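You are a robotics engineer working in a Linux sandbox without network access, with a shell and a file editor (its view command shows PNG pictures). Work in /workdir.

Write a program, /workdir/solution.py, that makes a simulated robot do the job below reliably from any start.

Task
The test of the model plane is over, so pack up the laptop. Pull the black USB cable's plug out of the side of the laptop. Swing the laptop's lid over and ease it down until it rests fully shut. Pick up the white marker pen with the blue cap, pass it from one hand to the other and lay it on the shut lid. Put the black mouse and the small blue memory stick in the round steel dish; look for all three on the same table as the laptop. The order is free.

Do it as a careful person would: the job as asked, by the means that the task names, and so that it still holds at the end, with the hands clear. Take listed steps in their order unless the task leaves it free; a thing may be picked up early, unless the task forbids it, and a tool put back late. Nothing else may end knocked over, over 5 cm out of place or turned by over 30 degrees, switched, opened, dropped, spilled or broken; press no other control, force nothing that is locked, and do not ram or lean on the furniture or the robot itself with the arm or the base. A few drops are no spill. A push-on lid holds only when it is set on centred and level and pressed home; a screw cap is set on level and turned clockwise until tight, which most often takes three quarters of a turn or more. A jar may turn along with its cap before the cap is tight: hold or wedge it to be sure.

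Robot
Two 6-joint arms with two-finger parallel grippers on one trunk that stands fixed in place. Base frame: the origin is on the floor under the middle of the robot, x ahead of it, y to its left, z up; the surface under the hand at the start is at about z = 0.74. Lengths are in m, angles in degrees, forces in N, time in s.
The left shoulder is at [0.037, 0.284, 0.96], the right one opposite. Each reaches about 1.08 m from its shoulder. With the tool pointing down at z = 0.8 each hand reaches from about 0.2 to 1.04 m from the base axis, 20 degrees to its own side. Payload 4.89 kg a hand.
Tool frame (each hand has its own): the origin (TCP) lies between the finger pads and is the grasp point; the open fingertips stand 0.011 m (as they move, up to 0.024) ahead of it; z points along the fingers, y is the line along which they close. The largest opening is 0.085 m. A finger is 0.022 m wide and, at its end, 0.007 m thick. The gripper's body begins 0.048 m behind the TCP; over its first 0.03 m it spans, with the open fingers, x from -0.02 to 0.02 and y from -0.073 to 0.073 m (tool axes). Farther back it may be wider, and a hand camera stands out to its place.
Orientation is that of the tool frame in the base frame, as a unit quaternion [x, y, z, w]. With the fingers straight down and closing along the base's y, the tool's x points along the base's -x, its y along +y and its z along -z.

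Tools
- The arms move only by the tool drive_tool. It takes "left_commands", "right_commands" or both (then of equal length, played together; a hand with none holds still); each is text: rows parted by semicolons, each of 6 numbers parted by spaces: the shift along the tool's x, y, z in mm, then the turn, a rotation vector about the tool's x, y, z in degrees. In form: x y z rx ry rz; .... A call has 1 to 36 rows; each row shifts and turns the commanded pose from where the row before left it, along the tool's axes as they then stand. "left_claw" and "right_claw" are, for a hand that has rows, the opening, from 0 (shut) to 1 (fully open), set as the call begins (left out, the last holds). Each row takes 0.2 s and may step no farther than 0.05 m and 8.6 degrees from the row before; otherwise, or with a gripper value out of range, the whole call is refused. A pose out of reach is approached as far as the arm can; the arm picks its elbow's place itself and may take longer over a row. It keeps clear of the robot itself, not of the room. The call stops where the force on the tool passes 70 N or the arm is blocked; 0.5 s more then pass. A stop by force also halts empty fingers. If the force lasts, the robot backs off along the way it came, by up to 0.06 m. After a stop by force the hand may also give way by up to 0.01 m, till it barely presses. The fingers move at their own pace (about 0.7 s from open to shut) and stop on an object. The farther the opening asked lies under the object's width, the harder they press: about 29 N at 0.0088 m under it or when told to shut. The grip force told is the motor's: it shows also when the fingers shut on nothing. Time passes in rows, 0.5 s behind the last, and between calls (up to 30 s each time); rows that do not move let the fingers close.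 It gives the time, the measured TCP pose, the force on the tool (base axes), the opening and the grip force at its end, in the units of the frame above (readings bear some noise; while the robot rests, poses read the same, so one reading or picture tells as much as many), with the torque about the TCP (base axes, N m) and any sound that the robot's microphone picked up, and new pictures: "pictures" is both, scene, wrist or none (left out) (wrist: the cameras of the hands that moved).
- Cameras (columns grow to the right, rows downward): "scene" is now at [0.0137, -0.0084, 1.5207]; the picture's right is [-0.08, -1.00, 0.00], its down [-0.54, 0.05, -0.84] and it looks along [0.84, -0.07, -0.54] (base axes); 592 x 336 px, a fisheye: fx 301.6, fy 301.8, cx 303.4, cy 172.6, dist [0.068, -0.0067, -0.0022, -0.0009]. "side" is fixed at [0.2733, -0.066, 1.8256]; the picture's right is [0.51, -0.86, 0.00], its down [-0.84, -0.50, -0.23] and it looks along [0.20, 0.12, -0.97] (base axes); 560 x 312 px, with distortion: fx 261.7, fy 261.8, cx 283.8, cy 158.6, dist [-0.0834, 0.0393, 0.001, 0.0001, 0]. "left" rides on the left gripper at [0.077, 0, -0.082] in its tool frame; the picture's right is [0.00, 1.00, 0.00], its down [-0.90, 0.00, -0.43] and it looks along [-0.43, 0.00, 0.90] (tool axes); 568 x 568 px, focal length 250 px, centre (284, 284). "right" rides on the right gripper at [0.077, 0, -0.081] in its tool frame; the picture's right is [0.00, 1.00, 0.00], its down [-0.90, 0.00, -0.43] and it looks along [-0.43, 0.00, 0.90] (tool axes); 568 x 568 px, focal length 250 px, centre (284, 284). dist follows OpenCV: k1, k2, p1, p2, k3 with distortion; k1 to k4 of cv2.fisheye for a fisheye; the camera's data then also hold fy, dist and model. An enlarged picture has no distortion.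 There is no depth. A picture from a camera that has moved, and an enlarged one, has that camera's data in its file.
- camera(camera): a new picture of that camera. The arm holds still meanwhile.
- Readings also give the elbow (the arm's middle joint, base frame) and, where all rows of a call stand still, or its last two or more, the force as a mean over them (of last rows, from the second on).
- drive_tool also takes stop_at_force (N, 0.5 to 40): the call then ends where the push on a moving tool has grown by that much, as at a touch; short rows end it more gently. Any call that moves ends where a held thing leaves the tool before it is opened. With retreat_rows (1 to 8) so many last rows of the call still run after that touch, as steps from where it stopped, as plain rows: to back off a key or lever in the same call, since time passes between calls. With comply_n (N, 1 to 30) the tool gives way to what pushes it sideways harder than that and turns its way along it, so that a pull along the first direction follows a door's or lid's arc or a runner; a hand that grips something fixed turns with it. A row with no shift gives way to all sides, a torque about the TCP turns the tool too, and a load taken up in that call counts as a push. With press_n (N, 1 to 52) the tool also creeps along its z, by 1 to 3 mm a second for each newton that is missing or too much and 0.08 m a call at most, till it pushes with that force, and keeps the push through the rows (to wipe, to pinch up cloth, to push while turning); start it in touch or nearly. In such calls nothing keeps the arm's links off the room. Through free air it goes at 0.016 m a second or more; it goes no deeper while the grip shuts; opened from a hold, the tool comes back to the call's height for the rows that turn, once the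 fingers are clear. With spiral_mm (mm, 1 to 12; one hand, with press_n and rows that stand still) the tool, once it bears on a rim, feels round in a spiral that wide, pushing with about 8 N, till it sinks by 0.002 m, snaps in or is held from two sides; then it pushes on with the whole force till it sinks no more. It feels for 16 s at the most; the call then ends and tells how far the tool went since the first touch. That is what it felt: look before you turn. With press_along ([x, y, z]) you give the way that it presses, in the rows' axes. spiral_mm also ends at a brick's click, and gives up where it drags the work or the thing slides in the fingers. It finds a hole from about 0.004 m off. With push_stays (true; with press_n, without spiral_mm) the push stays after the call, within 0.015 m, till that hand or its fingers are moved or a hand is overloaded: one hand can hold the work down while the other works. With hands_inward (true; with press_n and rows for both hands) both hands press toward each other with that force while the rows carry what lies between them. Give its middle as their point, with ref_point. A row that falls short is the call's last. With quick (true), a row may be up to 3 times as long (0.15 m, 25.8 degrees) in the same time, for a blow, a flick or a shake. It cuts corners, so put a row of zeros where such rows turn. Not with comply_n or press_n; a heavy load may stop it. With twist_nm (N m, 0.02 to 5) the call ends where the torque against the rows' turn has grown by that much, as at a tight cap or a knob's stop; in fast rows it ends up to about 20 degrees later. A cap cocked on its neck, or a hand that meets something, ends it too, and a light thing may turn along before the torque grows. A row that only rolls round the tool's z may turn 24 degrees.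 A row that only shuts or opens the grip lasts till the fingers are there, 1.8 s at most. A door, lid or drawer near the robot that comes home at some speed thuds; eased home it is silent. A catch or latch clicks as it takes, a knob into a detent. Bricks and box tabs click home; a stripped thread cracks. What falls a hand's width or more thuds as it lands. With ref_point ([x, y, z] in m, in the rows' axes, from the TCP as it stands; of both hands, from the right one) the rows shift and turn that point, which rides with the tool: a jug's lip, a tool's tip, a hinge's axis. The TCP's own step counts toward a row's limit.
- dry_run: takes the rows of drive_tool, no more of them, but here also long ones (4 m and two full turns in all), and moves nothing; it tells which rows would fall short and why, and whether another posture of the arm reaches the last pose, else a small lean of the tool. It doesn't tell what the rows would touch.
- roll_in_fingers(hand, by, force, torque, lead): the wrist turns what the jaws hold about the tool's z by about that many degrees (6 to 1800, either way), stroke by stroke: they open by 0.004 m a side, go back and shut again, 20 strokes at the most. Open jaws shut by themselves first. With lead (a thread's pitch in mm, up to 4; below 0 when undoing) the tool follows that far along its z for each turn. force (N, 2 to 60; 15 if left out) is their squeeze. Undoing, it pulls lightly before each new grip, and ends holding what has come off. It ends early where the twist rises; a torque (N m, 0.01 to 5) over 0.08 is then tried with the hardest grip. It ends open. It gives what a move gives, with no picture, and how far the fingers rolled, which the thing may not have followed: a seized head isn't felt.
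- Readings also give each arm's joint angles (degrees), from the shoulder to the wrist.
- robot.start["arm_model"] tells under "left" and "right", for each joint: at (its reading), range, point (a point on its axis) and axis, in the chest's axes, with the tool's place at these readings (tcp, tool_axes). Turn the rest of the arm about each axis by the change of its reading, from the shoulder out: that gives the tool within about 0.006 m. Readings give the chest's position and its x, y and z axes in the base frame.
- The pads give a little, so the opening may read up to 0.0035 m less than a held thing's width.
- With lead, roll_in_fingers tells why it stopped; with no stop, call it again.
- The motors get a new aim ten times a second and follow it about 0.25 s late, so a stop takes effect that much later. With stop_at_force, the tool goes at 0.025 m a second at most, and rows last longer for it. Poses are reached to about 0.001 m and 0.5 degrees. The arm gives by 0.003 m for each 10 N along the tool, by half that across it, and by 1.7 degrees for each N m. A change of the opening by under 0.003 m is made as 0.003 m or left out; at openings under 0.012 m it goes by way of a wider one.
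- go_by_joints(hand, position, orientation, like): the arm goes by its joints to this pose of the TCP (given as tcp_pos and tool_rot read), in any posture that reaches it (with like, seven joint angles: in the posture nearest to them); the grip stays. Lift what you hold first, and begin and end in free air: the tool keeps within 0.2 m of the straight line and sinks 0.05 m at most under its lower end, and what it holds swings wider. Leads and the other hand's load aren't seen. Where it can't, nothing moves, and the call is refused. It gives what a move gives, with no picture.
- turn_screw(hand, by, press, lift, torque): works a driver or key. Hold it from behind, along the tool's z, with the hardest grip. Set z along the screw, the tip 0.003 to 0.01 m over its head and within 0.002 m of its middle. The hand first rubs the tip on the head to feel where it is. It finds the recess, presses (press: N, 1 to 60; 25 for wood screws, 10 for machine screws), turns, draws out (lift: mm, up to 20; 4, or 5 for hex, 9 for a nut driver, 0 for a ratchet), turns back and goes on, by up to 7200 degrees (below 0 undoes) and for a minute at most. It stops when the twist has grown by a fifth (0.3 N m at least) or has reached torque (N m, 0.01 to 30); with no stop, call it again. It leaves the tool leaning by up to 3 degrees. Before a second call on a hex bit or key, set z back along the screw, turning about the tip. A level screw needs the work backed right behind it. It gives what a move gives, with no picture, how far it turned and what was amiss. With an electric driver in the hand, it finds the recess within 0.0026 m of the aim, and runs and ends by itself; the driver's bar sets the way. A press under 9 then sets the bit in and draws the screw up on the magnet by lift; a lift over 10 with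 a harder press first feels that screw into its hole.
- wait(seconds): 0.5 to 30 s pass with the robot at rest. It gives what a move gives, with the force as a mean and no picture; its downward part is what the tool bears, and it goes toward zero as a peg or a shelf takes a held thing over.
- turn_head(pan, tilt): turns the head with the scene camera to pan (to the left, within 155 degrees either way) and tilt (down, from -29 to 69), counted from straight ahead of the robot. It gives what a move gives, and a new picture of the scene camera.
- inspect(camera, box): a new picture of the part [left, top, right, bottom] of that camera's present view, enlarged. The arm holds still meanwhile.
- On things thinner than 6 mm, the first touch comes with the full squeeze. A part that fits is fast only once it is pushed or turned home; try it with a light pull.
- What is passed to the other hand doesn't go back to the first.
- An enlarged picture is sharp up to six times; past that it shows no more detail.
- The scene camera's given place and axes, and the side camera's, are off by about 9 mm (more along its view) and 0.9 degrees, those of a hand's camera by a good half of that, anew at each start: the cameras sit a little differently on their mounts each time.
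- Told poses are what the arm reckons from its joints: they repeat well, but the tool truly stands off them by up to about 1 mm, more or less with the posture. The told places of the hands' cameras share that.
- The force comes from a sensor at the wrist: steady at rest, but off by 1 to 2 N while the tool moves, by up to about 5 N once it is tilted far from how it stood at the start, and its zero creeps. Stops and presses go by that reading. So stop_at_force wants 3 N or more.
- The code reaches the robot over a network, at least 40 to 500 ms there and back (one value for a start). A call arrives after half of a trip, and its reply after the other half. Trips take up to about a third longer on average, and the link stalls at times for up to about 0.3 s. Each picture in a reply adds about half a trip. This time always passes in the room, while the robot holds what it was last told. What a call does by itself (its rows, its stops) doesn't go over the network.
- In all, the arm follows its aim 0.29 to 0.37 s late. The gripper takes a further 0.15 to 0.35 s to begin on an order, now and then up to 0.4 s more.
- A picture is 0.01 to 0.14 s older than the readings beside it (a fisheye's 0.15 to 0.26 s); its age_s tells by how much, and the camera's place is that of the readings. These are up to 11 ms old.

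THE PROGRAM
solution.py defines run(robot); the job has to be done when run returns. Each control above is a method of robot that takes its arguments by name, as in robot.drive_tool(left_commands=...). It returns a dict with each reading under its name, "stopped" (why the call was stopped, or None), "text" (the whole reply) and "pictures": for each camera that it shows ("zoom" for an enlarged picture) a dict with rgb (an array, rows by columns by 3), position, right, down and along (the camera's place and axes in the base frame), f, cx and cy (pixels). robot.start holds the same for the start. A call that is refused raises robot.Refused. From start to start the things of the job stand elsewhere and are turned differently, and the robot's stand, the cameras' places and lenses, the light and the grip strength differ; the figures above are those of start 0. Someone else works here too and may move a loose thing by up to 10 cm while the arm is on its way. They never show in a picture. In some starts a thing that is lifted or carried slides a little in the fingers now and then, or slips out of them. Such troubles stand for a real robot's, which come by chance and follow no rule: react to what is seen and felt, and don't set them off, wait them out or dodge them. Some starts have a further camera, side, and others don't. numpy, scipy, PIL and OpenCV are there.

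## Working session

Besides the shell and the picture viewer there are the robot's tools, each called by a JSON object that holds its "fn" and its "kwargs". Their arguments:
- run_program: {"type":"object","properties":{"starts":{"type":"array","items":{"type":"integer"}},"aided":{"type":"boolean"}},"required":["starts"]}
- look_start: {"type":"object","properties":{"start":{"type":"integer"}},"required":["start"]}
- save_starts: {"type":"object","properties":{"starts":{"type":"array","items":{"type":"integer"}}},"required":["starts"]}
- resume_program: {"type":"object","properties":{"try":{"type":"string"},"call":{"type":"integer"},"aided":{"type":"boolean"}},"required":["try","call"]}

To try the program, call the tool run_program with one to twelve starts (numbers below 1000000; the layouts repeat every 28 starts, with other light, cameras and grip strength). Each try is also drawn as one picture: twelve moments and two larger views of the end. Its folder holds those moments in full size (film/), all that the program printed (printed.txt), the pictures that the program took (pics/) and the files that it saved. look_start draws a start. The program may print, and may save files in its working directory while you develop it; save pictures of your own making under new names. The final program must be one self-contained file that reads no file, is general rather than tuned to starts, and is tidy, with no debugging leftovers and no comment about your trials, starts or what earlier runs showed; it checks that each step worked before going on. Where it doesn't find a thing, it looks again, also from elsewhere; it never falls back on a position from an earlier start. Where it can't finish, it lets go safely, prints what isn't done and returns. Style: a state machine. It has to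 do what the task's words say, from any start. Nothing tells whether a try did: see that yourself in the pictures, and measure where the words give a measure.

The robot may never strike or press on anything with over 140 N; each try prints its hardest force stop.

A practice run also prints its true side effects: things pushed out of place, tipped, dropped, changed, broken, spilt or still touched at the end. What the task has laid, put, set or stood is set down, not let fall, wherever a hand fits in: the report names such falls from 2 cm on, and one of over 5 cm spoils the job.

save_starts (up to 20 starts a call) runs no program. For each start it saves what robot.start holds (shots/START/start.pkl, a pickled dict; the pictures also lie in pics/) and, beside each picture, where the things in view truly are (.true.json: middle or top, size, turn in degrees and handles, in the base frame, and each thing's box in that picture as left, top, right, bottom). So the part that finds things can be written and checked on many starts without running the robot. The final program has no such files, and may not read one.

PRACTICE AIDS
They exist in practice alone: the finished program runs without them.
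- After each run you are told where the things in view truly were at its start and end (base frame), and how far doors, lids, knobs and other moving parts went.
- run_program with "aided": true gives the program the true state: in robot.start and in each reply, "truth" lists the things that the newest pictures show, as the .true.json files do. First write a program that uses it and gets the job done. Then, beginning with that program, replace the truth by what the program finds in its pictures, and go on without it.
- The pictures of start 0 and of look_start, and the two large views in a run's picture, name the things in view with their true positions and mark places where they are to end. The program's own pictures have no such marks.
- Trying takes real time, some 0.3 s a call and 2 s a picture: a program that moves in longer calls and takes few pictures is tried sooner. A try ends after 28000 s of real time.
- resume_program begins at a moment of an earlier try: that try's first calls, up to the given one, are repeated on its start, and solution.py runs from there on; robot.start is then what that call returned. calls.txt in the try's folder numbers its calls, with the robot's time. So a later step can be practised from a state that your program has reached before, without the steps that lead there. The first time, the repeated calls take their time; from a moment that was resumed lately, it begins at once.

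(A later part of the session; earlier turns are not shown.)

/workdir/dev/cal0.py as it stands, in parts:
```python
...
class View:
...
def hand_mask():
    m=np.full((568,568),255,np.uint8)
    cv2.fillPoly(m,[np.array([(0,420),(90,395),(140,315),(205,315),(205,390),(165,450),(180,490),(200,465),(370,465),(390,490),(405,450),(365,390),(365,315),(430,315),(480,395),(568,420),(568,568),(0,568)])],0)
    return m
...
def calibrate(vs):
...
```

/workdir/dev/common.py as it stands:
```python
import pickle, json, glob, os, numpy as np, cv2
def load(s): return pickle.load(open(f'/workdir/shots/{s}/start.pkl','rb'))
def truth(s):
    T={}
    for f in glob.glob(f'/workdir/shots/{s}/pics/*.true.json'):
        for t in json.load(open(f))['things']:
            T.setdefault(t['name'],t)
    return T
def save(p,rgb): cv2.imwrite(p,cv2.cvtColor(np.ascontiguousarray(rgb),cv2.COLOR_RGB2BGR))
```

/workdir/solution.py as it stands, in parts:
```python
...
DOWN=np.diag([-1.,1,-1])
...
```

```bash
cd /workdir; cat > dev/lib1.py <<'E'
import numpy as np, cv2, pickle, time
from scipy.spatial.transform import Rotation as Rot
def unit(v): v=np.asarray(v,float); return v/np.linalg.norm(v)
def rot(axis,deg): return Rot.from_rotvec(unit(axis)*np.radians(deg)).as_matrix()
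UP=np.array([0,0,1.]); DOWN=np.diag([-1.,1,-1])
def heading(d): return np.array([np.cos(np.radians(d)),np.sin(np.radians(d)),0])
def down(yaw=0,pitch=0,roll=0): return rot(UP,yaw)@rot([1,0,0],roll)@rot([0,1,0],-pitch)@DOWN
def tip(w): return np.sqrt(0.0575**2-(w/2-0.0057)**2)-0.033
def posture(s,pos,R):
    w=pos-0.242*R[:,2]-[0.06,s*0.42,0.96]
    a=np.arctan2(w[1],w[0])+s*np.arcsin(0.134/np.hypot(w[0],w[1]))
    n=np.array([-np.sin(a),np.cos(a),0]); u=unit(np.cross(R[:,2],n))
    D=np.linalg.norm(w+s*0.134*n-0.1*u)
    return D,np.degrees(a),np.degrees(np.arctan2(-u@R[:,1],-u@R[:,0]))
def split(s,pos,R):
    ax=np.cross(-UP,R[:,2]); sw=ax/max(np.linalg.norm(ax),1e-9)*np.arccos(np.clip(-R[2,2],-1,1))
    M=Rot.from_rotvec(-sw).as_matrix()@R@DOWN; y=np.degrees(np.arctan2(M[1,0],M[0,0]))
    D,a,t=posture(s,pos,R); return sw,y+360*np.round((a+t-y)/360)
class Rig:
    def __init__(s,robot):
        s.r=robot; s.last=robot.start; s.shots=[]; s.truth={}; s.note(robot.start); s.cmd={h:s.pose(h) for h in('left','right')}
    def note(s,rep):
        s.last={**s.last,**rep}
        for t in (rep.get('truth') or []): s.truth[t['name']]=t
        return rep
    def pose(s,h): return np.array(s.last[h+'_tcp_pos']),Rot.from_quat(s.last[h+'_tool_rot']).as_matrix()
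    def rows(s,h,ways,step,turn):
        p,R=s.cmd[h]; out=[]; sg=1 if h=='left' else -1
        for q,Q in ways:
            q=np.asarray(q,float); (s0,y0),(s1,y1)=split(sg,p,R),split(sg,q,Q); p0=p
            n=int(max(1,np.ceil(np.linalg.norm(q-p)/step),np.ceil((abs(y1-y0)*1+0)/turn),np.ceil(np.hypot(abs(y1-y0)*1.15,np.degrees(np.linalg.norm(s1-s0)))/turn)))
            for t in np.linspace(0,1,n+1)[1:]:
                p2=p0+(q-p0)*t; R2=Rot.from_rotvec(s0+(s1-s0)*t).as_matrix()@rot(UP,y0+(y1-y0)*t)@DOWN
                out.append(np.r_[R.T@(p2-p)*1000,np.degrees(Rot.from_matrix(R.T@R2).as_rotvec())]); p,R=p2,R2
        return out
    def go(s,h,ways,step=0.04,turn=7.5,claw=None,**kw):
        rows=s.rows(h,ways,step,turn)
        for i in range(0,len(rows),36):
            a={h+'_commands':';'.join(' '.join('%.3f'%v for v in r) for r in rows[i:i+36])}
            if claw is not None: a[h+'_claw']=claw
            rep=s.note(s.r.drive_tool(**a,**kw))
            if rep['stopped']: print('STOP',rep['stopped'][:150]); break
        p,R=s.pose(h); q,Q=ways[-1]; q=np.asarray(q,float)
        e=Rot.from_matrix(Q.T@R).as_rotvec()
        s.cmd[h]=(p,R) if rep['stopped'] or np.linalg.norm(p-q)>0.004 else (q+0.2*(p-q),Q@Rot.from_rotvec(0.2*e).as_matrix())
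        print(h,'t %.1f'%rep['t'],'at',p,'err',np.round((p-q)*1000,1),'%.2f'%np.degrees(np.linalg.norm(e)),'F',rep[h+'_ft_force'],'w',rep[h+'_gripper_width'],rep[h+'_grip_force'],'q3,6',rep[h+'_joint angles'][3::3],np.round(posture(1 if h=='left' else -1,p,R),3),[l for l in rep['text'].split('\n') if 'sound' in l or 'hear' in l or 'micro' in l])
        return rep
    def claw(s,h,c,n=1):
        rep=s.note(s.r.drive_tool(**{h+'_commands':';'.join(['0 0 0 0 0 0']*n),h+'_claw':c}))
        print(h,'t %.1f'%rep['t'],'claw',c,'w',rep[h+'_gripper_width'],rep[h+'_grip_force'],'F',rep[h+'_ft_force'],'T',rep[h+'_ft_torque'],s.pose(h)[0]); return rep
    def shot(s,c,tag='',box=None):
        rep=s.r.camera(camera=c) if box is None else s.r.inspect(camera=c,box=box)
        s.note(rep); pic=dict(rep['pictures'][c if box is None else 'zoom']); pic['tag']=tag; pic['cam']=c
        if c in('left','right'): pic['tcp']=s.pose(c); pic['width']=s.last[c+'_gripper_width']
        pic['truth']=dict(s.truth)
        s.shots.append(pic); return pic
    def dump(s): pickle.dump(s.shots,open('shots.pkl','wb'))
E
cat dev/lib1.py > solution.py; cat >> solution.py <<'E'
CAM=np.array([0.077,0,-0.082])
def run(robot):
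    g=Rig(robot); T=g.truth
    C=lambda n:np.array(T[n]['centre'])
    yaw=T['laptop']['yaw']-90; piv=np.array(T['laptop lid']['pivot']); ax=heading(yaw); side=heading(yaw+90)
    try:
        g.go('right',[([0.5,-0.35,1.1],down(0))])
        def way(th,r=0.195):
            t=np.radians(th); u=-ax*np.cos(t)+UP*np.sin(t); n=ax*np.sin(t)+UP*np.cos(t)
            return piv+u*r+n*0.005+ax*0.011*min(1,th/10)+UP*0.024,down(yaw)
        g.go('left',[(way(118)[0]+UP*0.12,down(yaw)),way(118)],claw=0)
        g.go('left',[way(t) for t in list(range(114,12,-4))+[12,9,7,5,4]])
        p,R=g.pose('left')
        g.go('left',[(p-UP*0.03,R)],step=0.002,stop_at_force=6)
        g.go('left',[(p+UP*0.25,R)],claw=1); g.shot('left','lid')
        def survey(h,P,tag):
            for dx,dy,y,pi in [(0,-0.11,70,10),(-0.07,-0.07,35,-5),(-0.11,0,0,15),(0,0,0,-10),(0.11,0,0,-30),(0.06,0.08,-35,-20),(0,0.11,-70,10)]:
                R=down(y,pi); g.go(h,[(np.array([P[0]+dx,P[1]+dy,1.07])-R@CAM,R)]); g.shot(h,tag)
        survey('left',C('marker pen'),'survey')
        g.go('left',[([0.5,0.5,1.1],down(0))])
        survey('right',(C('wireless mouse')+C('usb stick'))/2+[0.03,0,0],'survey')
        P=C('large data plug'); R=down(yaw+90); G=P-side*0.004; G[2]=0.742+tip(0.02)
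        g.go('right',[(G+UP*0.2,R)]); g.shot('right','plugfar')
        g.go('right',[(G+UP*0.06,R)]); g.shot('right','plug')
        g.go('right',[(G+UP*0.025,R)],claw=0.35)
        g.go('right',[(G,R)],step=0.005,stop_at_force=4)
        g.claw('right',0); g.shot('right','plugheld')
        for d in (0.003,0.006,0.009,0.012,0.018,0.028):
            g.go('right',[(G-side*d,R)],step=0.002); g.shot('right','pull'); print(C('large data plug'),C('laptop'))
        g.claw('right',0.35)
        g.go('right',[(G-side*0.028+UP*0.06,R)]); g.claw('right',1); g.shot('right','plugout')
        D=C('steel parts dish'); pitch=-35; dyaw=38
        R=down(dyaw-180,pitch); g.go('right',[(g.pose('right')[0]+UP*0.1,down(yaw+90)),([0.6,-0.2,0.95],down(0))])
        g.go('right',[(D+[-0.08,-0.03,0.18],R)]); g.shot('right','dish')
        for name,w,z,lat in [('usb stick',0.032,0.7415,0.04),('wireless mouse',0.075,0.744,-0.014)]:
            P=C(name); y=T[name]['yaw']-180; R=down(y,pitch); wc=0.018 if w<0.05 else 0.057
            tipc=P.copy(); tipc[2]=z+0.011*np.sin(np.radians(35)); tipc+=heading(y+180)*(0.002 if w<0.05 else 0.006); G=tipc-R[:,2]*tip(wc)
            Rv=down(y,0); g.go('right',[(P*[1,1,0]+UP*0.98-Rv@CAM,Rv)],claw=1); g.shot('right',name+' far')
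            g.go('right',[(G+UP*0.06,R)]); g.shot('right',name)
            g.go('right',[(G+UP*0.035,R)],claw=w/0.085)
            g.go('right',[(G,R)],step=0.005,stop_at_force=4)
            g.claw('right',0); g.go('right',[(G+UP*0.07,R)],step=0.015); g.shot('right',name+' held'); print(T[name])
            R2=down(dyaw-180,pitch); Q=D+heading(dyaw+90)*lat-heading(dyaw)*0.005; Q[2]=P[2]+0.014; G2=Q+R2@R.T@(G-P)
            print('posture',posture(-1,G2,R2))
            g.go('right',[(G2+UP*0.05,R2)],step=0.025); g.shot('right',name+' over')
            g.go('right',[(G2-UP*0.006,R2)],step=0.005,stop_at_force=4)
            g.claw('right',(wc+0.007)/0.085); p=g.cmd['right'][0]
            g.go('right',[(p+UP*0.05,R2)],step=0.01); g.go('right',[(D+[-0.08,-0.03,0.15],R2)],claw=1); g.shot('right',name+' placed'); print(T[name],C('steel parts dish'))
    finally: g.dump()
E
```

```text
(no output)
```

{"fn": "run_program", "kwargs": {"starts": [26,8], "aided": true}}

```text
start 26: the program ran to its end; ended at 155 s after 94 calls; force stops 0; side effects: none; picture: runs/005_start26/film.png
truly, at the start (base frame, m): large data plug middle [0.613, -0.067, 0.748], turned 0.0 degrees; laptop lid middle [0.687, 0.103, 0.859], turned to 108.0 degrees (shut 0.0, open 130.0); marker pen middle [0.502, 0.483, 0.749], turned -74.0 degrees; laptop middle [0.545, 0.103, 0.747], turned 90.0 degrees; wireless mouse middle [0.486, -0.191, 0.758], turned 69.0 degrees; dish top [0.993, -0.064, 0.754], turned 6.0 degrees; usb stick middle [0.45, -0.29, 0.744], turned 90.0 degrees; steel parts dish middle [0.993, -0.064, 0.761], turned 6.0 degrees; soldering station plug middle [0.472, 0.4, 0.818], turned 90.0 degrees; soldering station middle [0.635, 0.4,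 0.786], turned 90.0 degrees; esc key middle [0.613, 0.237, 0.756], slid to -0.0 (shut 0.0, open 0.001); tab key middle [0.594, 0.233, 0.756], slid to -0.0 (shut 0.0, open 0.001); caps key middle [0.575, 0.23, 0.756], slid to -0.0 (shut 0.0, open 0.001); one key middle [0.613, 0.218, 0.756], slid to -0.0 (shut 0.0, open 0.001); shift key middle [0.556, 0.225, 0.756], slid to -0.0 (shut 0.0, open 0.001); ctrl key middle [0.535, 0.235, 0.756], slid to -0.0 (shut 0.0, open 0.001)
truly, at the end (base frame, m): large data plug middle [0.614, -0.095, 0.746], turned -4.0 degrees; laptop lid middle [0.545, 0.099, 0.76], turned to -0.0 degrees (shut 0.0, open 130.0); marker pen middle [0.502, 0.483, 0.749], turned -74.0 degrees; laptop middle [0.545, 0.099, 0.747], turned 89.0 degrees; wireless mouse middle [0.997, -0.077, 0.772], turned 38.0 degrees; dish top [0.991, -0.062, 0.754], turned 5.0 degrees; usb stick middle [0.963, -0.034, 0.758], turned 38.0 degrees; steel parts dish middle [0.991, -0.062, 0.761], turned 5.0 degrees; left mouse button middle [1.009, -0.055, 0.778], slid to -0.0 (shut 0.0, open 0.001); right mouse button middle [1.022, -0.071, 0.778], slid to -0.0 (shut 0.0, open 0.001); mouse wheel middle [1.018, -0.061, 0.775], turned to -0.0 degrees (shut 0.0, open 360.0); glue tube cap middle [0.929, -0.194, 0.756], turned -133.0 degrees; black meter plug middle [0.855, 0.046, 0.78], turned 90.0 degrees; small hex key middle [0.897, -0.202, 0.741], turned 90.0 degrees; bag of jumper wires middle [0.825, -0.197, 0.749]; red meter plug middle [0.855, 0.074, 0.78], turned 90.0 degrees
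truly, parts that move: laptop lid turns from 0 (shut) to 130 (open) degrees: 108 at the start, -0 to 108 on the way, -0 at the end; esc key slides from 0 (shut) to 1 (open) mm: -0 at the start, -0 to -0 on the way, -0 at the end; tab key slides from 0 (shut) to 1 (open) mm: -0 at the start, -0 to -0 on the way, -0 at the end; caps key slides from 0 (shut) to 1 (open) mm: -0 at the start, -0 to -0 on the way, -0 at the end; one key slides from 0 (shut) to 1 (open) mm: -0 at the start, -0 to -0 on the way, -0 at the end; shift key slides from 0 (shut) to 1 (open) mm: -0 at the start, -0 to -0 on the way, -0 at the end; ctrl key slides from 0 (shut) to 1 (open) mm: -0 at the start, -0 to -0 on the way, -0 at the end; left aileron turns from 0 (shut) to 30 (open) degrees: -0 at the start, -0 to -0 on the way, -0 at the end
 11.154 -157.54 ] []
right t 124.8 at [ 0.9128 -0.0943  0.9109] err [-0.2 -0.3 -0.1] 0.16 F [2.1, 1.5, -0.7] w 0.0853 0.1 q3,6 [64.4, 154.8] [   0.692    8.04  -154.761] []
{'name': 'usb stick', 'centre': [0.963, -0.034, 0.758], 'size': [0.058, 0.018, 0.009], 'yaw': 38.0, 'tilt': 0, 'foot_top_z': [0.754, 0.763]} [ 0.991 -0.062  0.761]
right t 128.6 at [ 0.4586 -0.2625  0.8985] err [0.2 0.4 0.5] 0.54 F [0.1, 0.4, 0.1] w 0.0853 0.1 q3,6 [128.6, 114.5] [   0.355    3.119 -114.468] []
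right t 130.9 at [ 0.4841 -0.1962  0.8266] err [ 0.  -0.2  0.1] 0.51 F [1.4, 0.8, -0.9] w 0.0853 0.2 q3,6 [141.8, 108.2] [   0.269   -5.998 -108.247] []
right t 133.0 at [ 0.4841 -0.1963  0.8015] err [ 0.  -0.3 -0. ] 0.05 F [1.0, 1.0, -0.4] w 0.0751 0.0 q3,6 [142.5, 108.0] [   0.264   -6.193 -107.92 ] []
right t 135.3 at [ 0.4844 -0.1961  0.7668] err [ 0.3 -0.1  0.3] 0.05 F [1.7, 0.7, -0.9] w 0.0751 0.2 q3,6 [142.6, 107.9] [   0.264   -6.156 -107.963] []
right t 137.6 claw 0 w 0.0571 29.6 F [1.7, 0.4, -0.9] T [0.0, 0.17, 0.13] [ 0.4842 -0.1963  0.7669]
right t 139.5 at [ 0.484  -0.1963  0.8361] err [-0.1 -0.3 -0.4] 0.12 F [1.6, 1.0, -2.1] w 0.0571 29.7 q3,6 [141.8, 107.9] [   0.269   -6.2   -108.023] []
{'name': 'wireless mouse', 'centre': [0.486, -0.19, 0.827], 'size': [0.092, 0.057, 0.035], 'yaw': 68.0, 'tilt': 0, 'foot_top_z': [0.81, 0.845]}
posture (np.float64(0.7668495925937358), np.float64(8.133594675479651), np.float64(-154.80796852803033))
right t 144.9 at [ 0.9936 -0.0809  0.8304] err [ 0.1  0.5 -0.1] 0.21 F [0.7, 1.1, -0.9] w 0.0571 29.7 q3,6 [40.4, 154.8] [   0.767    8.136 -154.765] []
STOP stopped in row 12 (right hand): the force on the tool changed by as much as was asked; the commanded pose now lies on the row's line, as far along as 
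right t 148.6 at [ 0.9933 -0.081   0.7813] err [-0.2  0.4  6.8] 0.25 F [1.3, 1.2, 0.5] w 0.0571 29.7 q3,6 [40.2, 154.7] [   0.767    8.099 -154.783] []
right t 150.8 claw 0.7529411764705882 w 0.0639 0.0 F [1.7, 1.3, -0.1] T [-0.16, 0.17, 0.01] [ 0.9927 -0.0814  0.7811]
right t 152.9 at [ 0.9929 -0.081   0.8309] err [-0.4  0.  -0.4] 0.46 F [1.3, 1.2, -0.9] w 0.0639 0.0 q3,6 [40.6, 154.6] [   0.766    8.241 -154.523] []
right t 154.5 at [ 0.9131 -0.0943  0.911 ] err [ 0.1 -0.3  0. ] 0.39 F [1.8, 0.9, -0.9] w 0.0847 0.1 q3,6 [64.5, 154.6] [   0.691    8.106 -154.526] []
{'name': 'wireless mouse', 'centre': [0.997, -0.077, 0.772], 'size': [0.092, 0.057, 0.035], 'yaw': 38.0, 'tilt': 0, 'foot_top_z': [0.754, 0.789]} [ 0.991 -0.062  0.761]

start 8: the program ran to its end; ended at 188 s after 94 calls; force stops 0; side effects: none; picture: runs/005_start8/film.png
truly, at the start (base frame, m): large data plug middle [0.613, -0.067, 0.748], turned 0.0 degrees; laptop lid middle [0.687, 0.103, 0.859], turned to 108.0 degrees (shut 0.0, open 130.0); marker pen middle [0.61, 0.307, 0.749], turned -10.0 degrees; laptop middle [0.545, 0.103, 0.747], turned 90.0 degrees; wireless mouse middle [0.486, -0.191, 0.758], turned 69.0 degrees; dish top [1.037, -0.05, 0.754], turned 171.0 degrees; usb stick middle [0.45, -0.29, 0.744], turned 90.0 degrees; steel parts dish middle [1.037, -0.05, 0.761], turned 171.0 degrees; soldering station plug middle [0.472, 0.4, 0.818], turned 90.0 degrees; soldering station middle [0.635, 0.4, 0.786], turned 90.0 degrees; esc key middle [0.613, 0.237, 0.756], slid to -0.0 (shut 0.0, open 0.001); tab key middle [0.594, 0.233, 0.756], slid to -0.0 (shut 0.0, open 0.001); caps key middle [0.575, 0.23, 0.756], slid to -0.0 (shut 0.0, open 0.001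); one key middle [0.613, 0.218, 0.756], slid to -0.0 (shut 0.0, open 0.001); shift key middle [0.556, 0.225, 0.756], slid to -0.0 (shut 0.0, open 0.001); ctrl key middle [0.535, 0.235, 0.756], slid to -0.0 (shut 0.0, open 0.001)
truly, at the end (base frame, m): large data plug middle [0.613, -0.095, 0.746], turned -5.0 degrees; laptop lid middle [0.545, 0.101, 0.76], turned to -0.0 degrees (shut 0.0, open 130.0); marker pen middle [0.61, 0.307, 0.749], turned -10.0 degrees; laptop middle [0.545, 0.101, 0.747], turned 89.0 degrees; wireless mouse middle [1.043, -0.065, 0.772], turned 37.0 degrees; dish top [1.035, -0.049, 0.754], turned 171.0 degrees; usb stick middle [1.006, -0.021, 0.758], turned 38.0 degrees; steel parts dish middle [1.035, -0.049, 0.761], turned 171.0 degrees; left mouse button middle [1.055, -0.043, 0.778], slid to -0.0 (shut 0.0, open 0.001); right mouse button middle [1.067, -0.059, 0.778], slid to -0.0 (shut 0.0, open 0.001); mouse wheel middle [1.064, -0.049, 0.775], turned to -0.0 degrees (shut 0.0, open 360.0); glue tube cap middle [0.929, -0.194, 0.756], turned -133.0 degrees; black meter plug middle [0.855, 0.046, 0.78], turned 90.0 degrees; small hex key middle [0.897, -0.202, 0.741], turned 90.0 degrees; red meter plug middle [0.855, 0.074, 0.78], turned 90.0 degrees; glue tube middle [0.981, -0.241, 0.749], turned -133.0 degrees
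truly, parts that move: laptop lid turns from 0 (shut) to 130 (open) degrees: 108 at the start, -0 to 108 on the way, -0 at the end; esc key slides from 0 (shut) to 1 (open) mm: -0 at the start, -0 to -0 on the way, -0 at the end; tab key slides from 0 (shut) to 1 (open) mm: -0 at the start, -0 to -0 on the way, -0 at the end; caps key slides from 0 (shut) to 1 (open) mm: -0 at the start, -0 to -0 on the way, -0 at the end; one key slides from 0 (shut) to 1 (open) mm: -0 at the start, -0 to -0 on the way, -0 at the end; shift key slides from 0 (shut) to 1 (open) mm: -0 at the start, -0 to -0 on the way, -0 at the end; ctrl key slides from 0 (shut) to 1 (open) mm: -0 at the start, -0 to -0 on the way, -0 at the end; left aileron turns from 0 (shut) to 30 (open) degrees: -0 at the start, -0 to -0 on the way, -0 at the end
11.462 -158.095] []
right t 151.7 at [ 0.9568 -0.0802  0.9105] err [-0.2 -0.2 -0.5] 0.49 F [2.0, -0.3, -0.5] w 0.0851 0.0 q3,6 [51.1, 155.7] [   0.738    8.551 -155.656] []
{'name': 'usb stick', 'centre': [1.006, -0.021, 0.758], 'size': [0.058, 0.018, 0.009], 'yaw': 38.0, 'tilt': 0, 'foot_top_z': [0.754, 0.763]} [ 1.035 -0.049  0.761]
right t 156.4 at [ 0.4581 -0.2623  0.8984] err [-0.3  0.6  0.4] 0.27 F [1.1, 0.8, 0.3] w 0.0851 0.0 q3,6 [128.6, 114.4] [   0.356    3.222 -114.317] []
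right t 159.3 at [ 0.4834 -0.1964  0.8264] err [-0.7 -0.4 -0.1] 0.26 F [2.0, -0.6, 0.2] w 0.0851 0.1 q3,6 [142.1, 107.8] [   0.268   -6.191 -107.592] []
right t 162.2 at [ 0.4837 -0.1958  0.8014] err [-0.4  0.2 -0.1] 0.21 F [0.8, -0.3, 0.4] w 0.0752 0.0 q3,6 [142.6, 107.8] [   0.264   -6.219 -107.73 ] []
right t 164.8 at [ 0.484  -0.196   0.7672] err [-0.1 -0.   0.7] 0.21 F [1.2, -0.8, 0.2] w 0.0752 0.0 q3,6 [142.6, 107.8] [   0.264   -6.246 -107.699] []
right t 167.6 claw 0 w 0.0568 37.5 F [1.5, 0.2, 3.2] T [0.03, 0.27, 0.13] [ 0.484  -0.1961  0.7674]
right t 169.8 at [ 0.4834 -0.1959  0.8367] err [-0.7  0.1  0.2] 0.17 F [2.1, -0.4, -1.3] w 0.0568 37.3 q3,6 [141.8, 107.8] [   0.269   -6.203 -107.711] []
{'name': 'wireless mouse', 'centre': [0.485, -0.19, 0.827], 'size': [0.092, 0.057, 0.035], 'yaw': 69.0, 'tilt': 0, 'foot_top_z': [0.809, 0.844]}
posture (np.float64(0.813637576624014), np.float64(8.620813113989454), np.float64(-155.24195886310636))
right t 176.5 at [ 1.0373 -0.0687  0.8282] err [-0.2 -1.3 -2.3] 0.21 F [2.0, 0.6, -1.2] w 0.0568 37.4 q3,6 [11.6, 155.3] [   0.813    8.518 -155.217] []
STOP stopped in row 12 (right hand): the force on the tool changed by as much as was asked; the commanded pose now lies on the row's line, as far along as 
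right t 180.9 at [ 1.038  -0.0689  0.7816] err [ 0.5 -1.5  7.1] 0.22 F [2.2, 0.1, 0.7] w 0.0568 37.4 q3,6 [9.9, 155.3] [   0.814    8.503 -155.335] []
right t 182.7 claw 0.7529411764705882 w 0.0636 0.0 F [2.1, 0.1, 0.4] T [-0.04, 0.31, 0.13] [ 1.0379 -0.0689  0.7816]
right t 185.1 at [ 1.038  -0.0687  0.832 ] err [0.  0.2 0.4] 0.22 F [1.9, 0.5, -1.0] w 0.0636 0.0 q3,6 [10.5, 155.3] [   0.813    8.515 -155.346] []
right t 186.9 at [ 0.9571 -0.0795  0.9107] err [ 0.1  0.5 -0.3] 0.35 F [1.5, -0.1, -1.6] w 0.0851 0.0 q3,6 [50.9, 155.3] [   0.738    8.72  -155.32 ] []
{'name': 'wireless mouse', 'centre': [1.043, -0.065, 0.772], 'size': [0.092, 0.057, 0.035], 'yaw': 37.0, 'tilt': 0, 'foot_top_z': [0.754, 0.789]} [ 1.035 -0.049  0.761]
```

```bash
cd /workdir/runs; grep -v "^left t.*w 0.08\|^right t.*w 0.08" 005_start26/printed.txt | sed 's/q3,6.*\] \[\]//' | cut -c1-150 | head -42; cd ../dev;  python3 -c "
from common import *
S=pickle.load(open('../runs/005_start8/shots.pkl','rb'))
print([s['tag'] for s in S])
want=['plug','plugheld','plugout','dish','usb stick','usb stick held','usb stick placed','wireless mouse far','wireless mouse','wireless mouse held','wireless mouse over','wireless mouse placed']
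ims=[cv2.resize([s for s in S if s['tag']==w][0]['rgb'],(450,450),interpolation=cv2.INTER_AREA) for w in want]
save('v/e1.png',np.vstack([np.hstack(ims[i:i+4]) for i in range(0,12,4)]))
"
```

```text
left t 5.0 at [0.759  0.1029 0.9521] err [ 0.  -0.1  0.3] 0.34 F [0.4, 0.1, 0.8] w 0.0 23.9 
left t 12.1 at [0.4622 0.1028 0.8008] err [-0.  -0.2  0.2] 0.28 F [0.9, 0.4, 1.2] w 0.0 20.2 
STOP stopped in row 10 (left hand): the force on the tool changed by as much as was asked; the commanded pose now lies on the row's line, as far along
left t 14.8 at [0.4621 0.1026 0.7859] err [-0.1 -0.2 15.1] 0.00 F [0.4, 0.2, 2.2] w 0.0 20.1 
right t 65.5 at [ 0.6124 -0.0711  0.7915] err [-0.6 -0.1  0.2] 0.11 F [0.0, 0.4, 0.5] w 0.0296 0.0 
right t 67.6 at [ 0.6126 -0.0709  0.7657] err [-0.4  0.1 -0.6] 0.11 F [0.2, -0.1, 0.2] w 0.0296 0.1 
right t 69.3 claw 0 w 0.016 30.3 F [2.7, -0.3, 0.4] T [-0.04, -0.01, -0.07] [ 0.6133 -0.0711  0.7658]
right t 71.0 at [ 0.6133 -0.0714  0.7657] err [ 0.3  2.6 -0.6] 0.26 F [1.9, 8.6, 0.2] w 0.016 29.9 
[ 0.613 -0.067  0.748] [0.545 0.104 0.747]
right t 72.6 at [ 0.6121 -0.0737  0.7657] err [-0.9  3.3 -0.6] 0.36 F [0.7, 10.5, 0.1] w 0.016 29.2 
[ 0.612 -0.07   0.748] [0.545 0.102 0.747]
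right t 74.3 at [ 0.6117 -0.078   0.7657] err [-1.3  2.  -0.6] 0.37 F [-1.0, 9.9, 0.0] w 0.016 29.8 
[ 0.611 -0.074  0.748] [0.545 0.1   0.747]
right t 75.9 at [ 0.6122 -0.0829  0.7658] err [-0.8  0.1 -0.5] 0.44 F [-3.0, 5.4, -0.4] w 0.016 29.5 
[ 0.612 -0.079  0.749] [0.545 0.099 0.747]
right t 78.0 at [ 0.6131 -0.0905  0.7669] err [ 0.1 -1.5  0.6] 0.11 F [-0.3, 0.9, 0.1] w 0.016 29.5 q3,6 [98.7, -71.2] [ 0.532 18.79  71.21 ] ['heard:
[ 0.613 -0.087  0.749] [0.545 0.099 0.747]
right t 80.2 at [ 0.6133 -0.1004  0.7669] err [ 0.3 -1.4  0.6] 0.11 F [0.0, 1.2, -0.2] w 0.016 30.3 
[ 0.613 -0.096  0.749] [0.545 0.099 0.747]
right t 82.0 claw 0.35 w 0.0296 0.1 F [0.4, 1.4, 0.3] T [-0.2, 0.07, -0.01] [ 0.6131 -0.1004  0.7669]
right t 83.4 at [ 0.613  -0.1003  0.8264] err [ 0.  -1.3  0.1] 0.41 F [0.2, 0.3, -0.4] w 0.0296 0.1 
right t 103.7 at [ 0.4502 -0.3024  0.8026] err [ 0.2 -0.4 -0.2] 0.13 F [1.2, 0.6, -0.9] w 0.0316 0.1 
right t 106.0 at [ 0.4502 -0.3027  0.7679] err [ 0.2 -0.7  0.1] 0.08 F [1.3, 0.4, -1.4] w 0.0316 0.0 
right t 107.5 claw 0 w 0.018 30.0 F [1.1, 0.5, -1.3] T [0.02, 0.15, 0.13] [ 0.4502 -0.3027  0.7679]
right t 109.4 at [ 0.4496 -0.3023  0.8372] err [-0.4 -0.3 -0.6] 0.13 F [1.0, 0.0, -1.8] w 0.018 30.2 
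{'name': 'usb stick', 'centre': [0.45, -0.29, 0.814], 'size': [0.058, 0.018, 0.009], 'yaw': 90.0, 'tilt': 0, 'foot_top_z': [0.809, 0.819]}
posture (np.float64(0.7431100355313068), np.float64(11.162210735864221), np.float64(-157.48785981840905))
right t 115.2 at [ 0.9543 -0.0426  0.8308] err [-0.7  0.3 -1. ] 0.14 F [1.3, 1.0, -0.4] w 0.018 29.9 
STOP stopped in row 12 (right hand): the force on the tool changed by as much as was asked; the commanded pose now lies on the row's line, as far alon
right t 119.0 at [ 0.955  -0.0429  0.7826] err [0.  0.  6.8] 0.12 F [1.8, 1.2, 0.6] w 0.018 29.2 
right t 120.5 claw 0.2941176470588235 w 0.0248 0.0 F [1.5, 1.1, -0.1] T [-0.14, 0.14, 0.0] [ 0.955  -0.0429  0.7826]
right t 122.6 at [ 0.955  -0.0431  0.8321] err [ 0.  -0.2 -0.5] 0.07 F [1.8, 0.9, -0.3] w 0.0248 0.1 
{'name': 'usb stick', 'centre': [0.963, -0.034, 0.758], 'size': [0.058, 0.018, 0.009], 'yaw': 38.0, 'tilt': 0, 'foot_top_z': [0.754, 0.763]} [ 0.991 -
right t 133.0 at [ 0.4841 -0.1963  0.8015] err [ 0.  -0.3 -0. ] 0.05 F [1.0, 1.0, -0.4] w 0.0751 0.0 
right t 135.3 at [ 0.4844 -0.1961  0.7668] err [ 0.3 -0.1  0.3] 0.05 F [1.7, 0.7, -0.9] w 0.0751 0.2 
right t 137.6 claw 0 w 0.0571 29.6 F [1.7, 0.4, -0.9] T [0.0, 0.17, 0.13] [ 0.4842 -0.1963  0.7669]
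right t 139.5 at [ 0.484  -0.1963  0.8361] err [-0.1 -0.3 -0.4] 0.12 F [1.6, 1.0, -2.1] w 0.0571 29.7 
{'name': 'wireless mouse', 'centre': [0.486, -0.19, 0.827], 'size': [0.092, 0.057, 0.035], 'yaw': 68.0, 'tilt': 0, 'foot_top_z': [0.81, 0.845]}
posture (np.float64(0.7668495925937358), np.float64(8.133594675479651), np.float64(-154.80796852803033))
right t 144.9 at [ 0.9936 -0.0809  0.8304] err [ 0.1  0.5 -0.1] 0.21 F [0.7, 1.1, -0.9] w 0.0571 29.7 
STOP stopped in row 12 (right hand): the force on the tool changed by as much as was asked; the commanded pose now lies on the row's line, as far alon
right t 148.6 at [ 0.9933 -0.081   0.7813] err [-0.2  0.4  6.8] 0.25 F [1.3, 1.2, 0.5] w 0.0571 29.7 
['lid', 'survey', 'survey', 'survey', 'survey', 'survey', 'survey', 'survey', 'survey', 'survey', 'survey', 'survey', 'survey', 'survey', 'survey', 'plugfar', 'plug', 'plugheld', 'pull', 'pull', 'pull', 'pull', 'pull', 'pull', 'plugout', 'dish', 'usb stick far', 'usb stick', 'usb stick held', 'usb stick over', 'usb stick placed', 'wireless mouse far', 'wireless mouse', 'wireless mouse held', 'wireless mouse over', 'wireless mouse placed']
```

View /workdir/dev/v/e1.png

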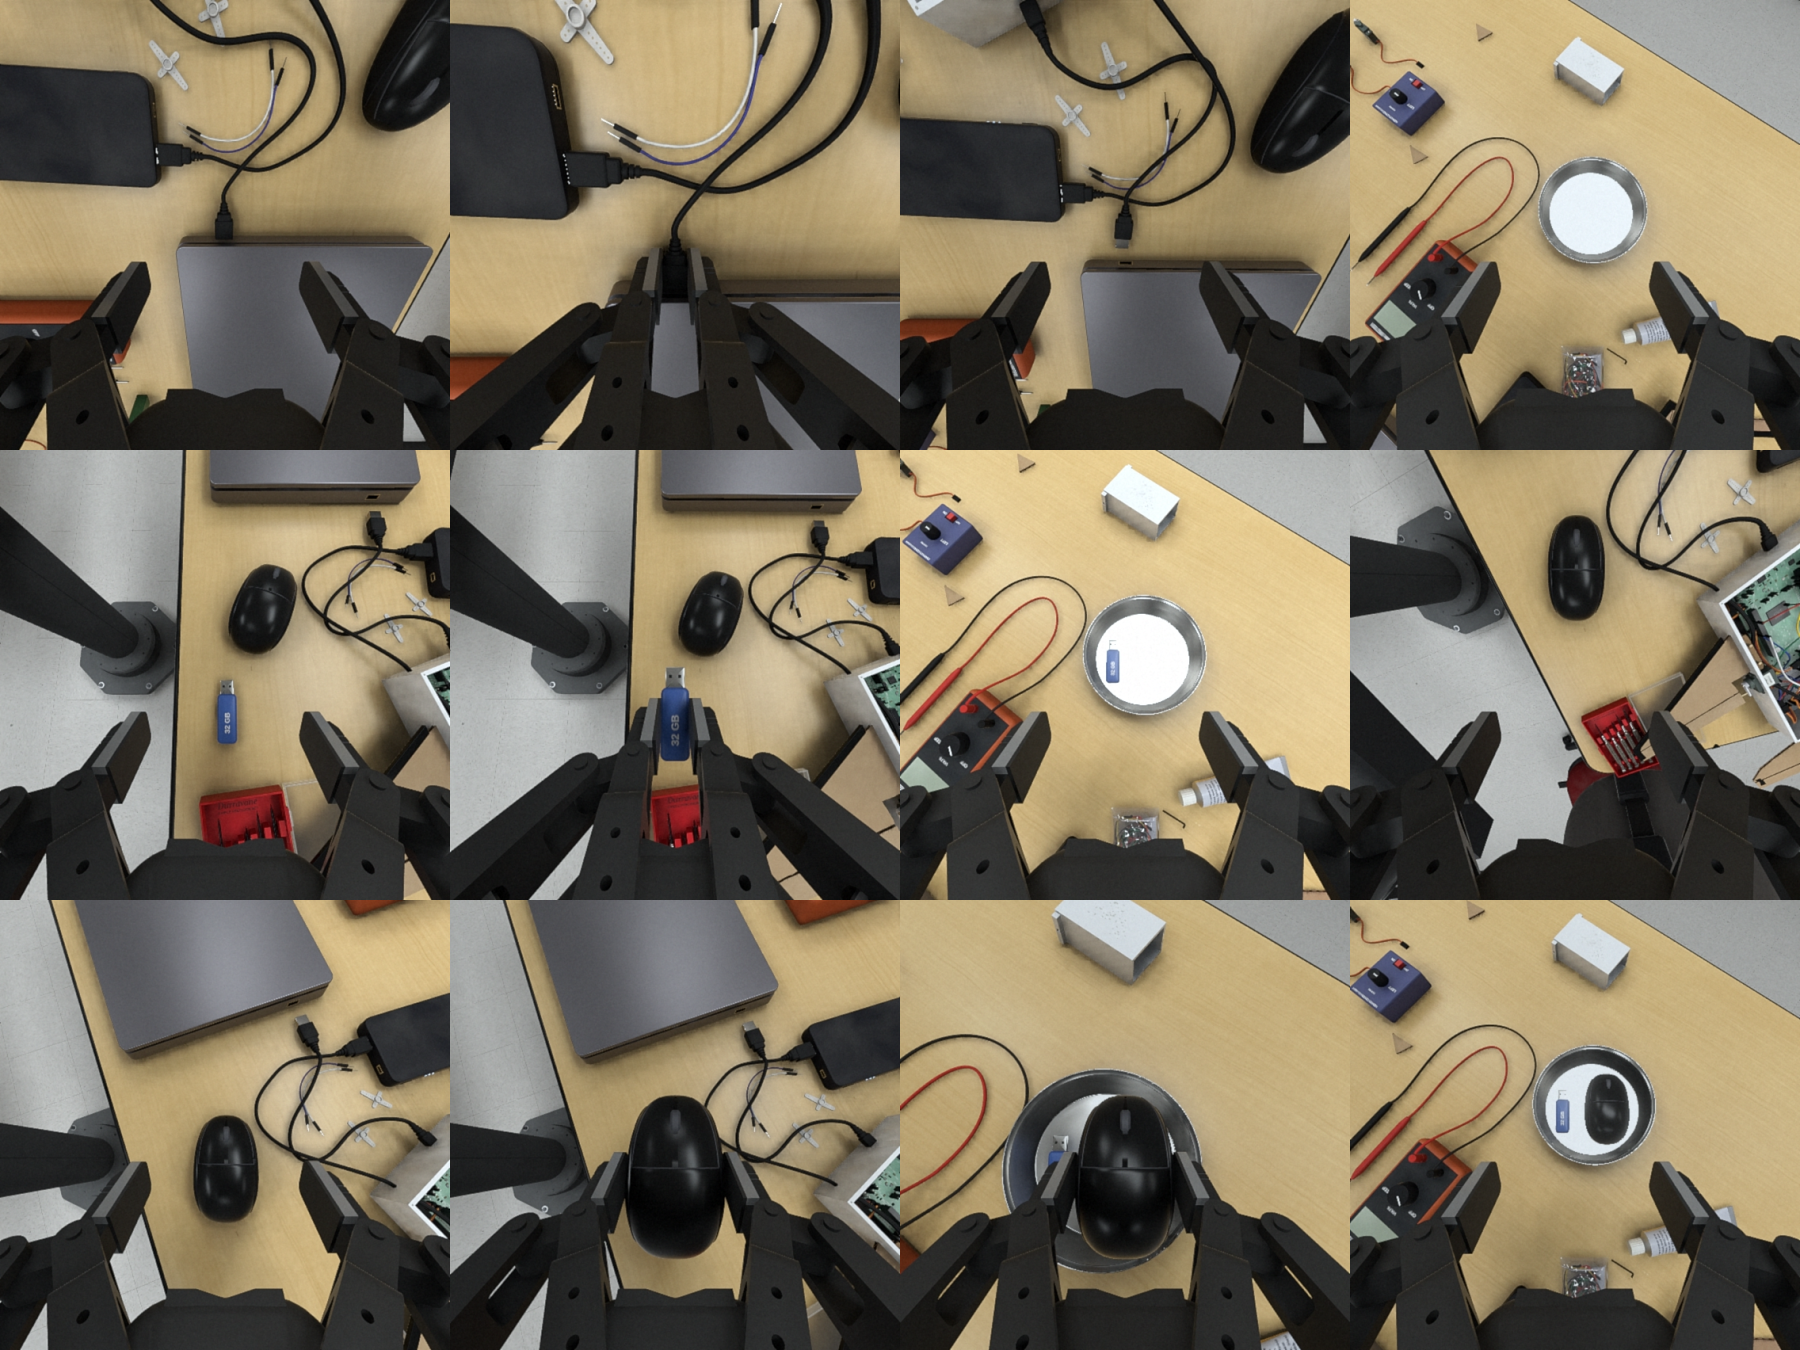

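```bash
cd /workdir/dev; grep -o "\['heard.*" ../runs/005_start*/printed.txt; cat > hm0.py <<'E'
from cal0 import *
import sys
def ortho(v,img,x0,y0,nx,ny,res,z,interp=cv2.INTER_LINEAR):
    K=np.array([[v.f,0,v.c[0]],[0,v.f,v.c[1]],[0,0,1]])
    H=K@v.R.T@np.array([[0,res,x0-v.p[0]],[res,0,y0-v.p[1]],[0,0,z-v.p[2]]])
    return cv2.warpPerspective(img,H,(ny,nx),flags=interp|cv2.WARP_INVERSE_MAP)
if __name__=='__main__':
  for run in sys.argv[1:]:
    S=pickle.load(open(f'../runs/{run}/shots.pkl','rb'))
    for h in ('left','right'):
        ss=[s for s in S if s['cam']==h and s['tag']=='survey']
        t=time.time(); x=calibrate([View(s) for s in ss]); print(time.time()-t); np.save(f'../runs/{run}/fix_{h}.npy',x)
        calibrate([View(ss[i]) for i in (0,2,4,6)]); calibrate([View(ss[i]) for i in (0,1,3,5)])
  S=pickle.load(open(f'../runs/{sys.argv[1]}/shots.pkl','rb'))
  ims=[cv2.resize(s['rgb'],(284,284),interpolation=cv2.INTER_AREA) for s in S if s['tag']=='survey']
  save('v/e1.png',np.vstack([np.hstack(ims[:7]),np.hstack(ims[7:])]))
E
python3 hm0.py 005_start26 005_start8
```

```text
../runs/005_start26/printed.txt:['heard: pop']
../runs/005_start8/printed.txt:['heard: pop']
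1046 med 0.34 [-1.9 -3.4 -2.3] [ 0.62 -0.28  0.42] sd [0.2  0.23 0.24] z10 [0.732  0.7387 0.7446] [78, 35, 86, 62, 70, 61, 21, 16, 15, 65, 21, 21, 24, 53, 111, 37, 37, 52, 69, 34, 72]
2.7569820880889893
200 med 0.45 [-1.2 -3.8  1.4] [ 0.63 -0.44  0.66] sd [0.42 0.78 3.73] z10 [0.7303 0.7396 0.7468] [35, 21, 15, 37, 52, 34]
311 med 0.36 [-2.8 -1.9 -4.4] [ 0.68 -0.26  0.58] sd [1.04 2.   3.  ] z10 [0.7381 0.7436 0.7479] [78, 62, 70, 21, 21, 53]
2100 med 0.27 [ 2.7 -5.1 -2.7] [ 0.48  0.65 -0.56] sd [0.16 0.2  0.15] z10 [0.736  0.7396 0.7426] [153, 66, 162, 120, 164, 163, 48, 68, 48, 122, 42, 67, 70, 152, 134, 40, 45, 89, 127, 64, 150]
2.5822091102600098
361 med 0.39 [ 2.9 -5.  -2.7] [ 0.51  0.59 -0.51] sd [0.37 0.71 3.01] z10 [0.7345 0.7383 0.7412] [66, 48, 48, 40, 89, 64]
704 med 0.25 [ 2.9 -5.6 -2.1] [ 0.42  0.65 -0.56] sd [0.57 0.9  1.39] z10 [0.7368 0.7398 0.7429] [153, 120, 164, 42, 67, 152]
1103 med 0.29 [6.1 1.4 2.3] [-0.05  0.42 -0.14] sd [0.16 0.2  0.24] z10 [0.7362 0.7393 0.746 ] [79, 52, 75, 58, 66, 84, 38, 37, 18, 98, 20, 27, 17, 67, 103, 28, 31, 46, 72, 36, 45]
2.1612348556518555
224 med 0.37 [5.9 1.9 2.6] [ 0.    0.44 -0.15] sd [0.35 0.89 3.43] z10 [0.7363 0.7405 0.7493] [52, 38, 18, 28, 46, 36]
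323 med 0.26 [5.9 1.4 1.9] [-0.08  0.42 -0.14] sd [0.84 1.43 2.13] z10 [0.7322 0.7391 0.7434] [79, 58, 66, 20, 27, 67]
2150 med 0.27 [-0.   1.7  5. ] [-0.16 -0.04  0.14] sd [0.16 0.2  0.14] z10 [0.7377 0.741  0.744 ] [145, 90, 204, 103, 134, 163, 48, 71, 55, 127, 49, 66, 79, 127, 161, 42, 50, 94, 126, 68, 142]
3.3646304607391357
403 med 0.38 [-0.5  3.5 -2.7] [-0.14  0.05  0.12] sd [0.38 0.84 3.24] z10 [0.734  0.7375 0.7407] [90, 48, 55, 42, 94, 68]
630 med 0.26 [0.  0.5 6.2] [-0.28  0.02 -0.  ] sd [0.59 0.84 1.29] z10 [0.7372 0.7404 0.7436] [145, 103, 134, 49, 66, 127]
```

View /workdir/dev/v/e1.png

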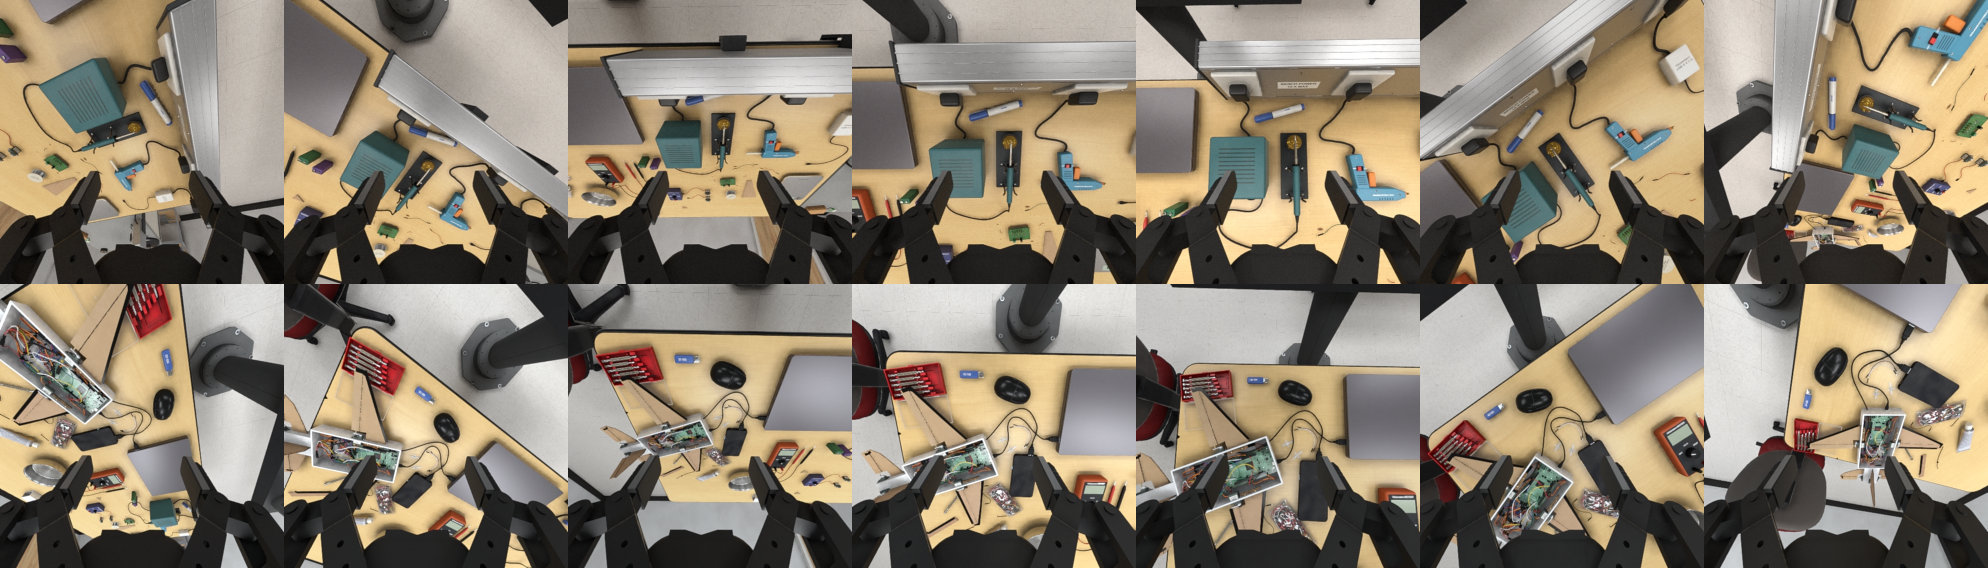

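```bash
cd /workdir/dev; cat > hm1.py <<'E'
from hm0 import *
from scipy import ndimage as ndi
def table_colour(v):
    px=v.rgb[hand_mask()>0].astype(np.float32); y=(px[:,0]-px[:,2])/(px[:,0]+px[:,2]+10)
    k=(y>0.08)&(px[:,1]>0.72*px[:,0])&(px[:,1]<1.02*px[:,0])&(px[:,0]>70)
    return np.median(px[k],0)
def woodiness(v):
    t=table_colour(v); im=cv2.GaussianBlur(v.rgb.astype(np.float32),(0,0),0.7)+4
    a=np.log(im[...,0]/im[...,2])/np.log((t[0]+4)/(t[2]+4)); b=np.log(im[...,0]/im[...,1])-np.log((t[0]+4)/(t[1]+4))*a
    l=im[...,1]/t[1]
    return ((a>0.65)&(a<2.2)&(abs(b)<0.06)&(l>0.55)).astype(np.float32)
def height_map(V,c,half=0.24,res=0.002):
    n=int(2*half/res); x0,y0=c[0]-half,c[1]-half; zs=np.arange(0.74,0.93,0.004)
    imgs=[np.dstack([np.sqrt(cv2.GaussianBlur(v.rgb.astype(np.float32),(0,0),0.8))*16,hand_mask()/np.float32(255)]) for v in V]
    wood=[woodiness(v)*(hand_mask()>0) for v in V]
    S=[];W=[]
    for z in zs:
        tot=0;en=0;cnt=0;wd=0
        for v,im,w in zip(V,imgs,wood):
            o=ortho(v,im,x0,y0,n,n,res,z); ok=cv2.erode((o[...,3]>0.99).astype(np.float32),np.ones((7,7)))
            g=np.dstack([cv2.Sobel(o[...,:3],-1,1,0,scale=1/8),cv2.Sobel(o[...,:3],-1,0,1,scale=1/8)])
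            e=cv2.GaussianBlur(np.einsum('ijk,ijk->ij',g,g),(0,0),1.5)
            k=ok/np.sqrt(e+12); tot=tot+g*k[...,None]; en=en+e*k*k; cnt=cnt+ok
            wd=wd+ortho(v,w,x0,y0,n,n,res,z)
        s=(cv2.GaussianBlur(np.einsum('ijk,ijk->ij',tot,tot),(0,0),1.5)-en)/np.maximum(cnt*(cnt-1),12)
        S.append(s*(cnt>=4)); W.append(wd)
    return np.array(S),np.array(W),zs,x0,y0,res
def show(H):
    return cv2.applyColorMap(np.uint8(np.clip((H-0.74)/0.16,0,1)*255),cv2.COLORMAP_TURBO)[...,::-1]
if __name__=='__main__':
  rows=[]
  for run,h,nm in [('005_start26','left','marker pen'),('005_start8','left','marker pen'),('005_start26','right','wireless mouse')]:
    S=pickle.load(open(f'../runs/{run}/shots.pkl','rb')); ss=[s for s in S if s['cam']==h and s['tag']=='survey']
    V=[View(s,np.load(f'../runs/{run}/fix_{h}.npy')) for s in ss]; c=ss[0]['truth'][nm]['centre']
    t=time.time(); Sc,W,zs,x0,y0,res=height_map(V,c); print(time.time()-t)
    n=Sc.shape[1]; hull=np.where(W<1.5,zs[:,None,None],0.74).max(0)
    best=Sc.argmax(0); H1=np.where(Sc.max(0)>0.35,zs[best],0.74)
    S2=Sc*(W<3.5); H2=np.where(S2.max(0)>0.25,zs[S2.argmax(0)],0.74)
    o=ortho(V[3],V[3].rgb,x0,y0,n,n,res,0.76)
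    rows.append(np.hstack([o,show(hull),show(H1),show(H2)]))
  save('v/e1.png',cv2.resize(np.vstack(rows),None,fx=2,fy=2,interpolation=cv2.INTER_NEAREST))
E
python3 hm1.py
```

```text
1.620023488998413
1.5808758735656738
1.5256450176239014
```

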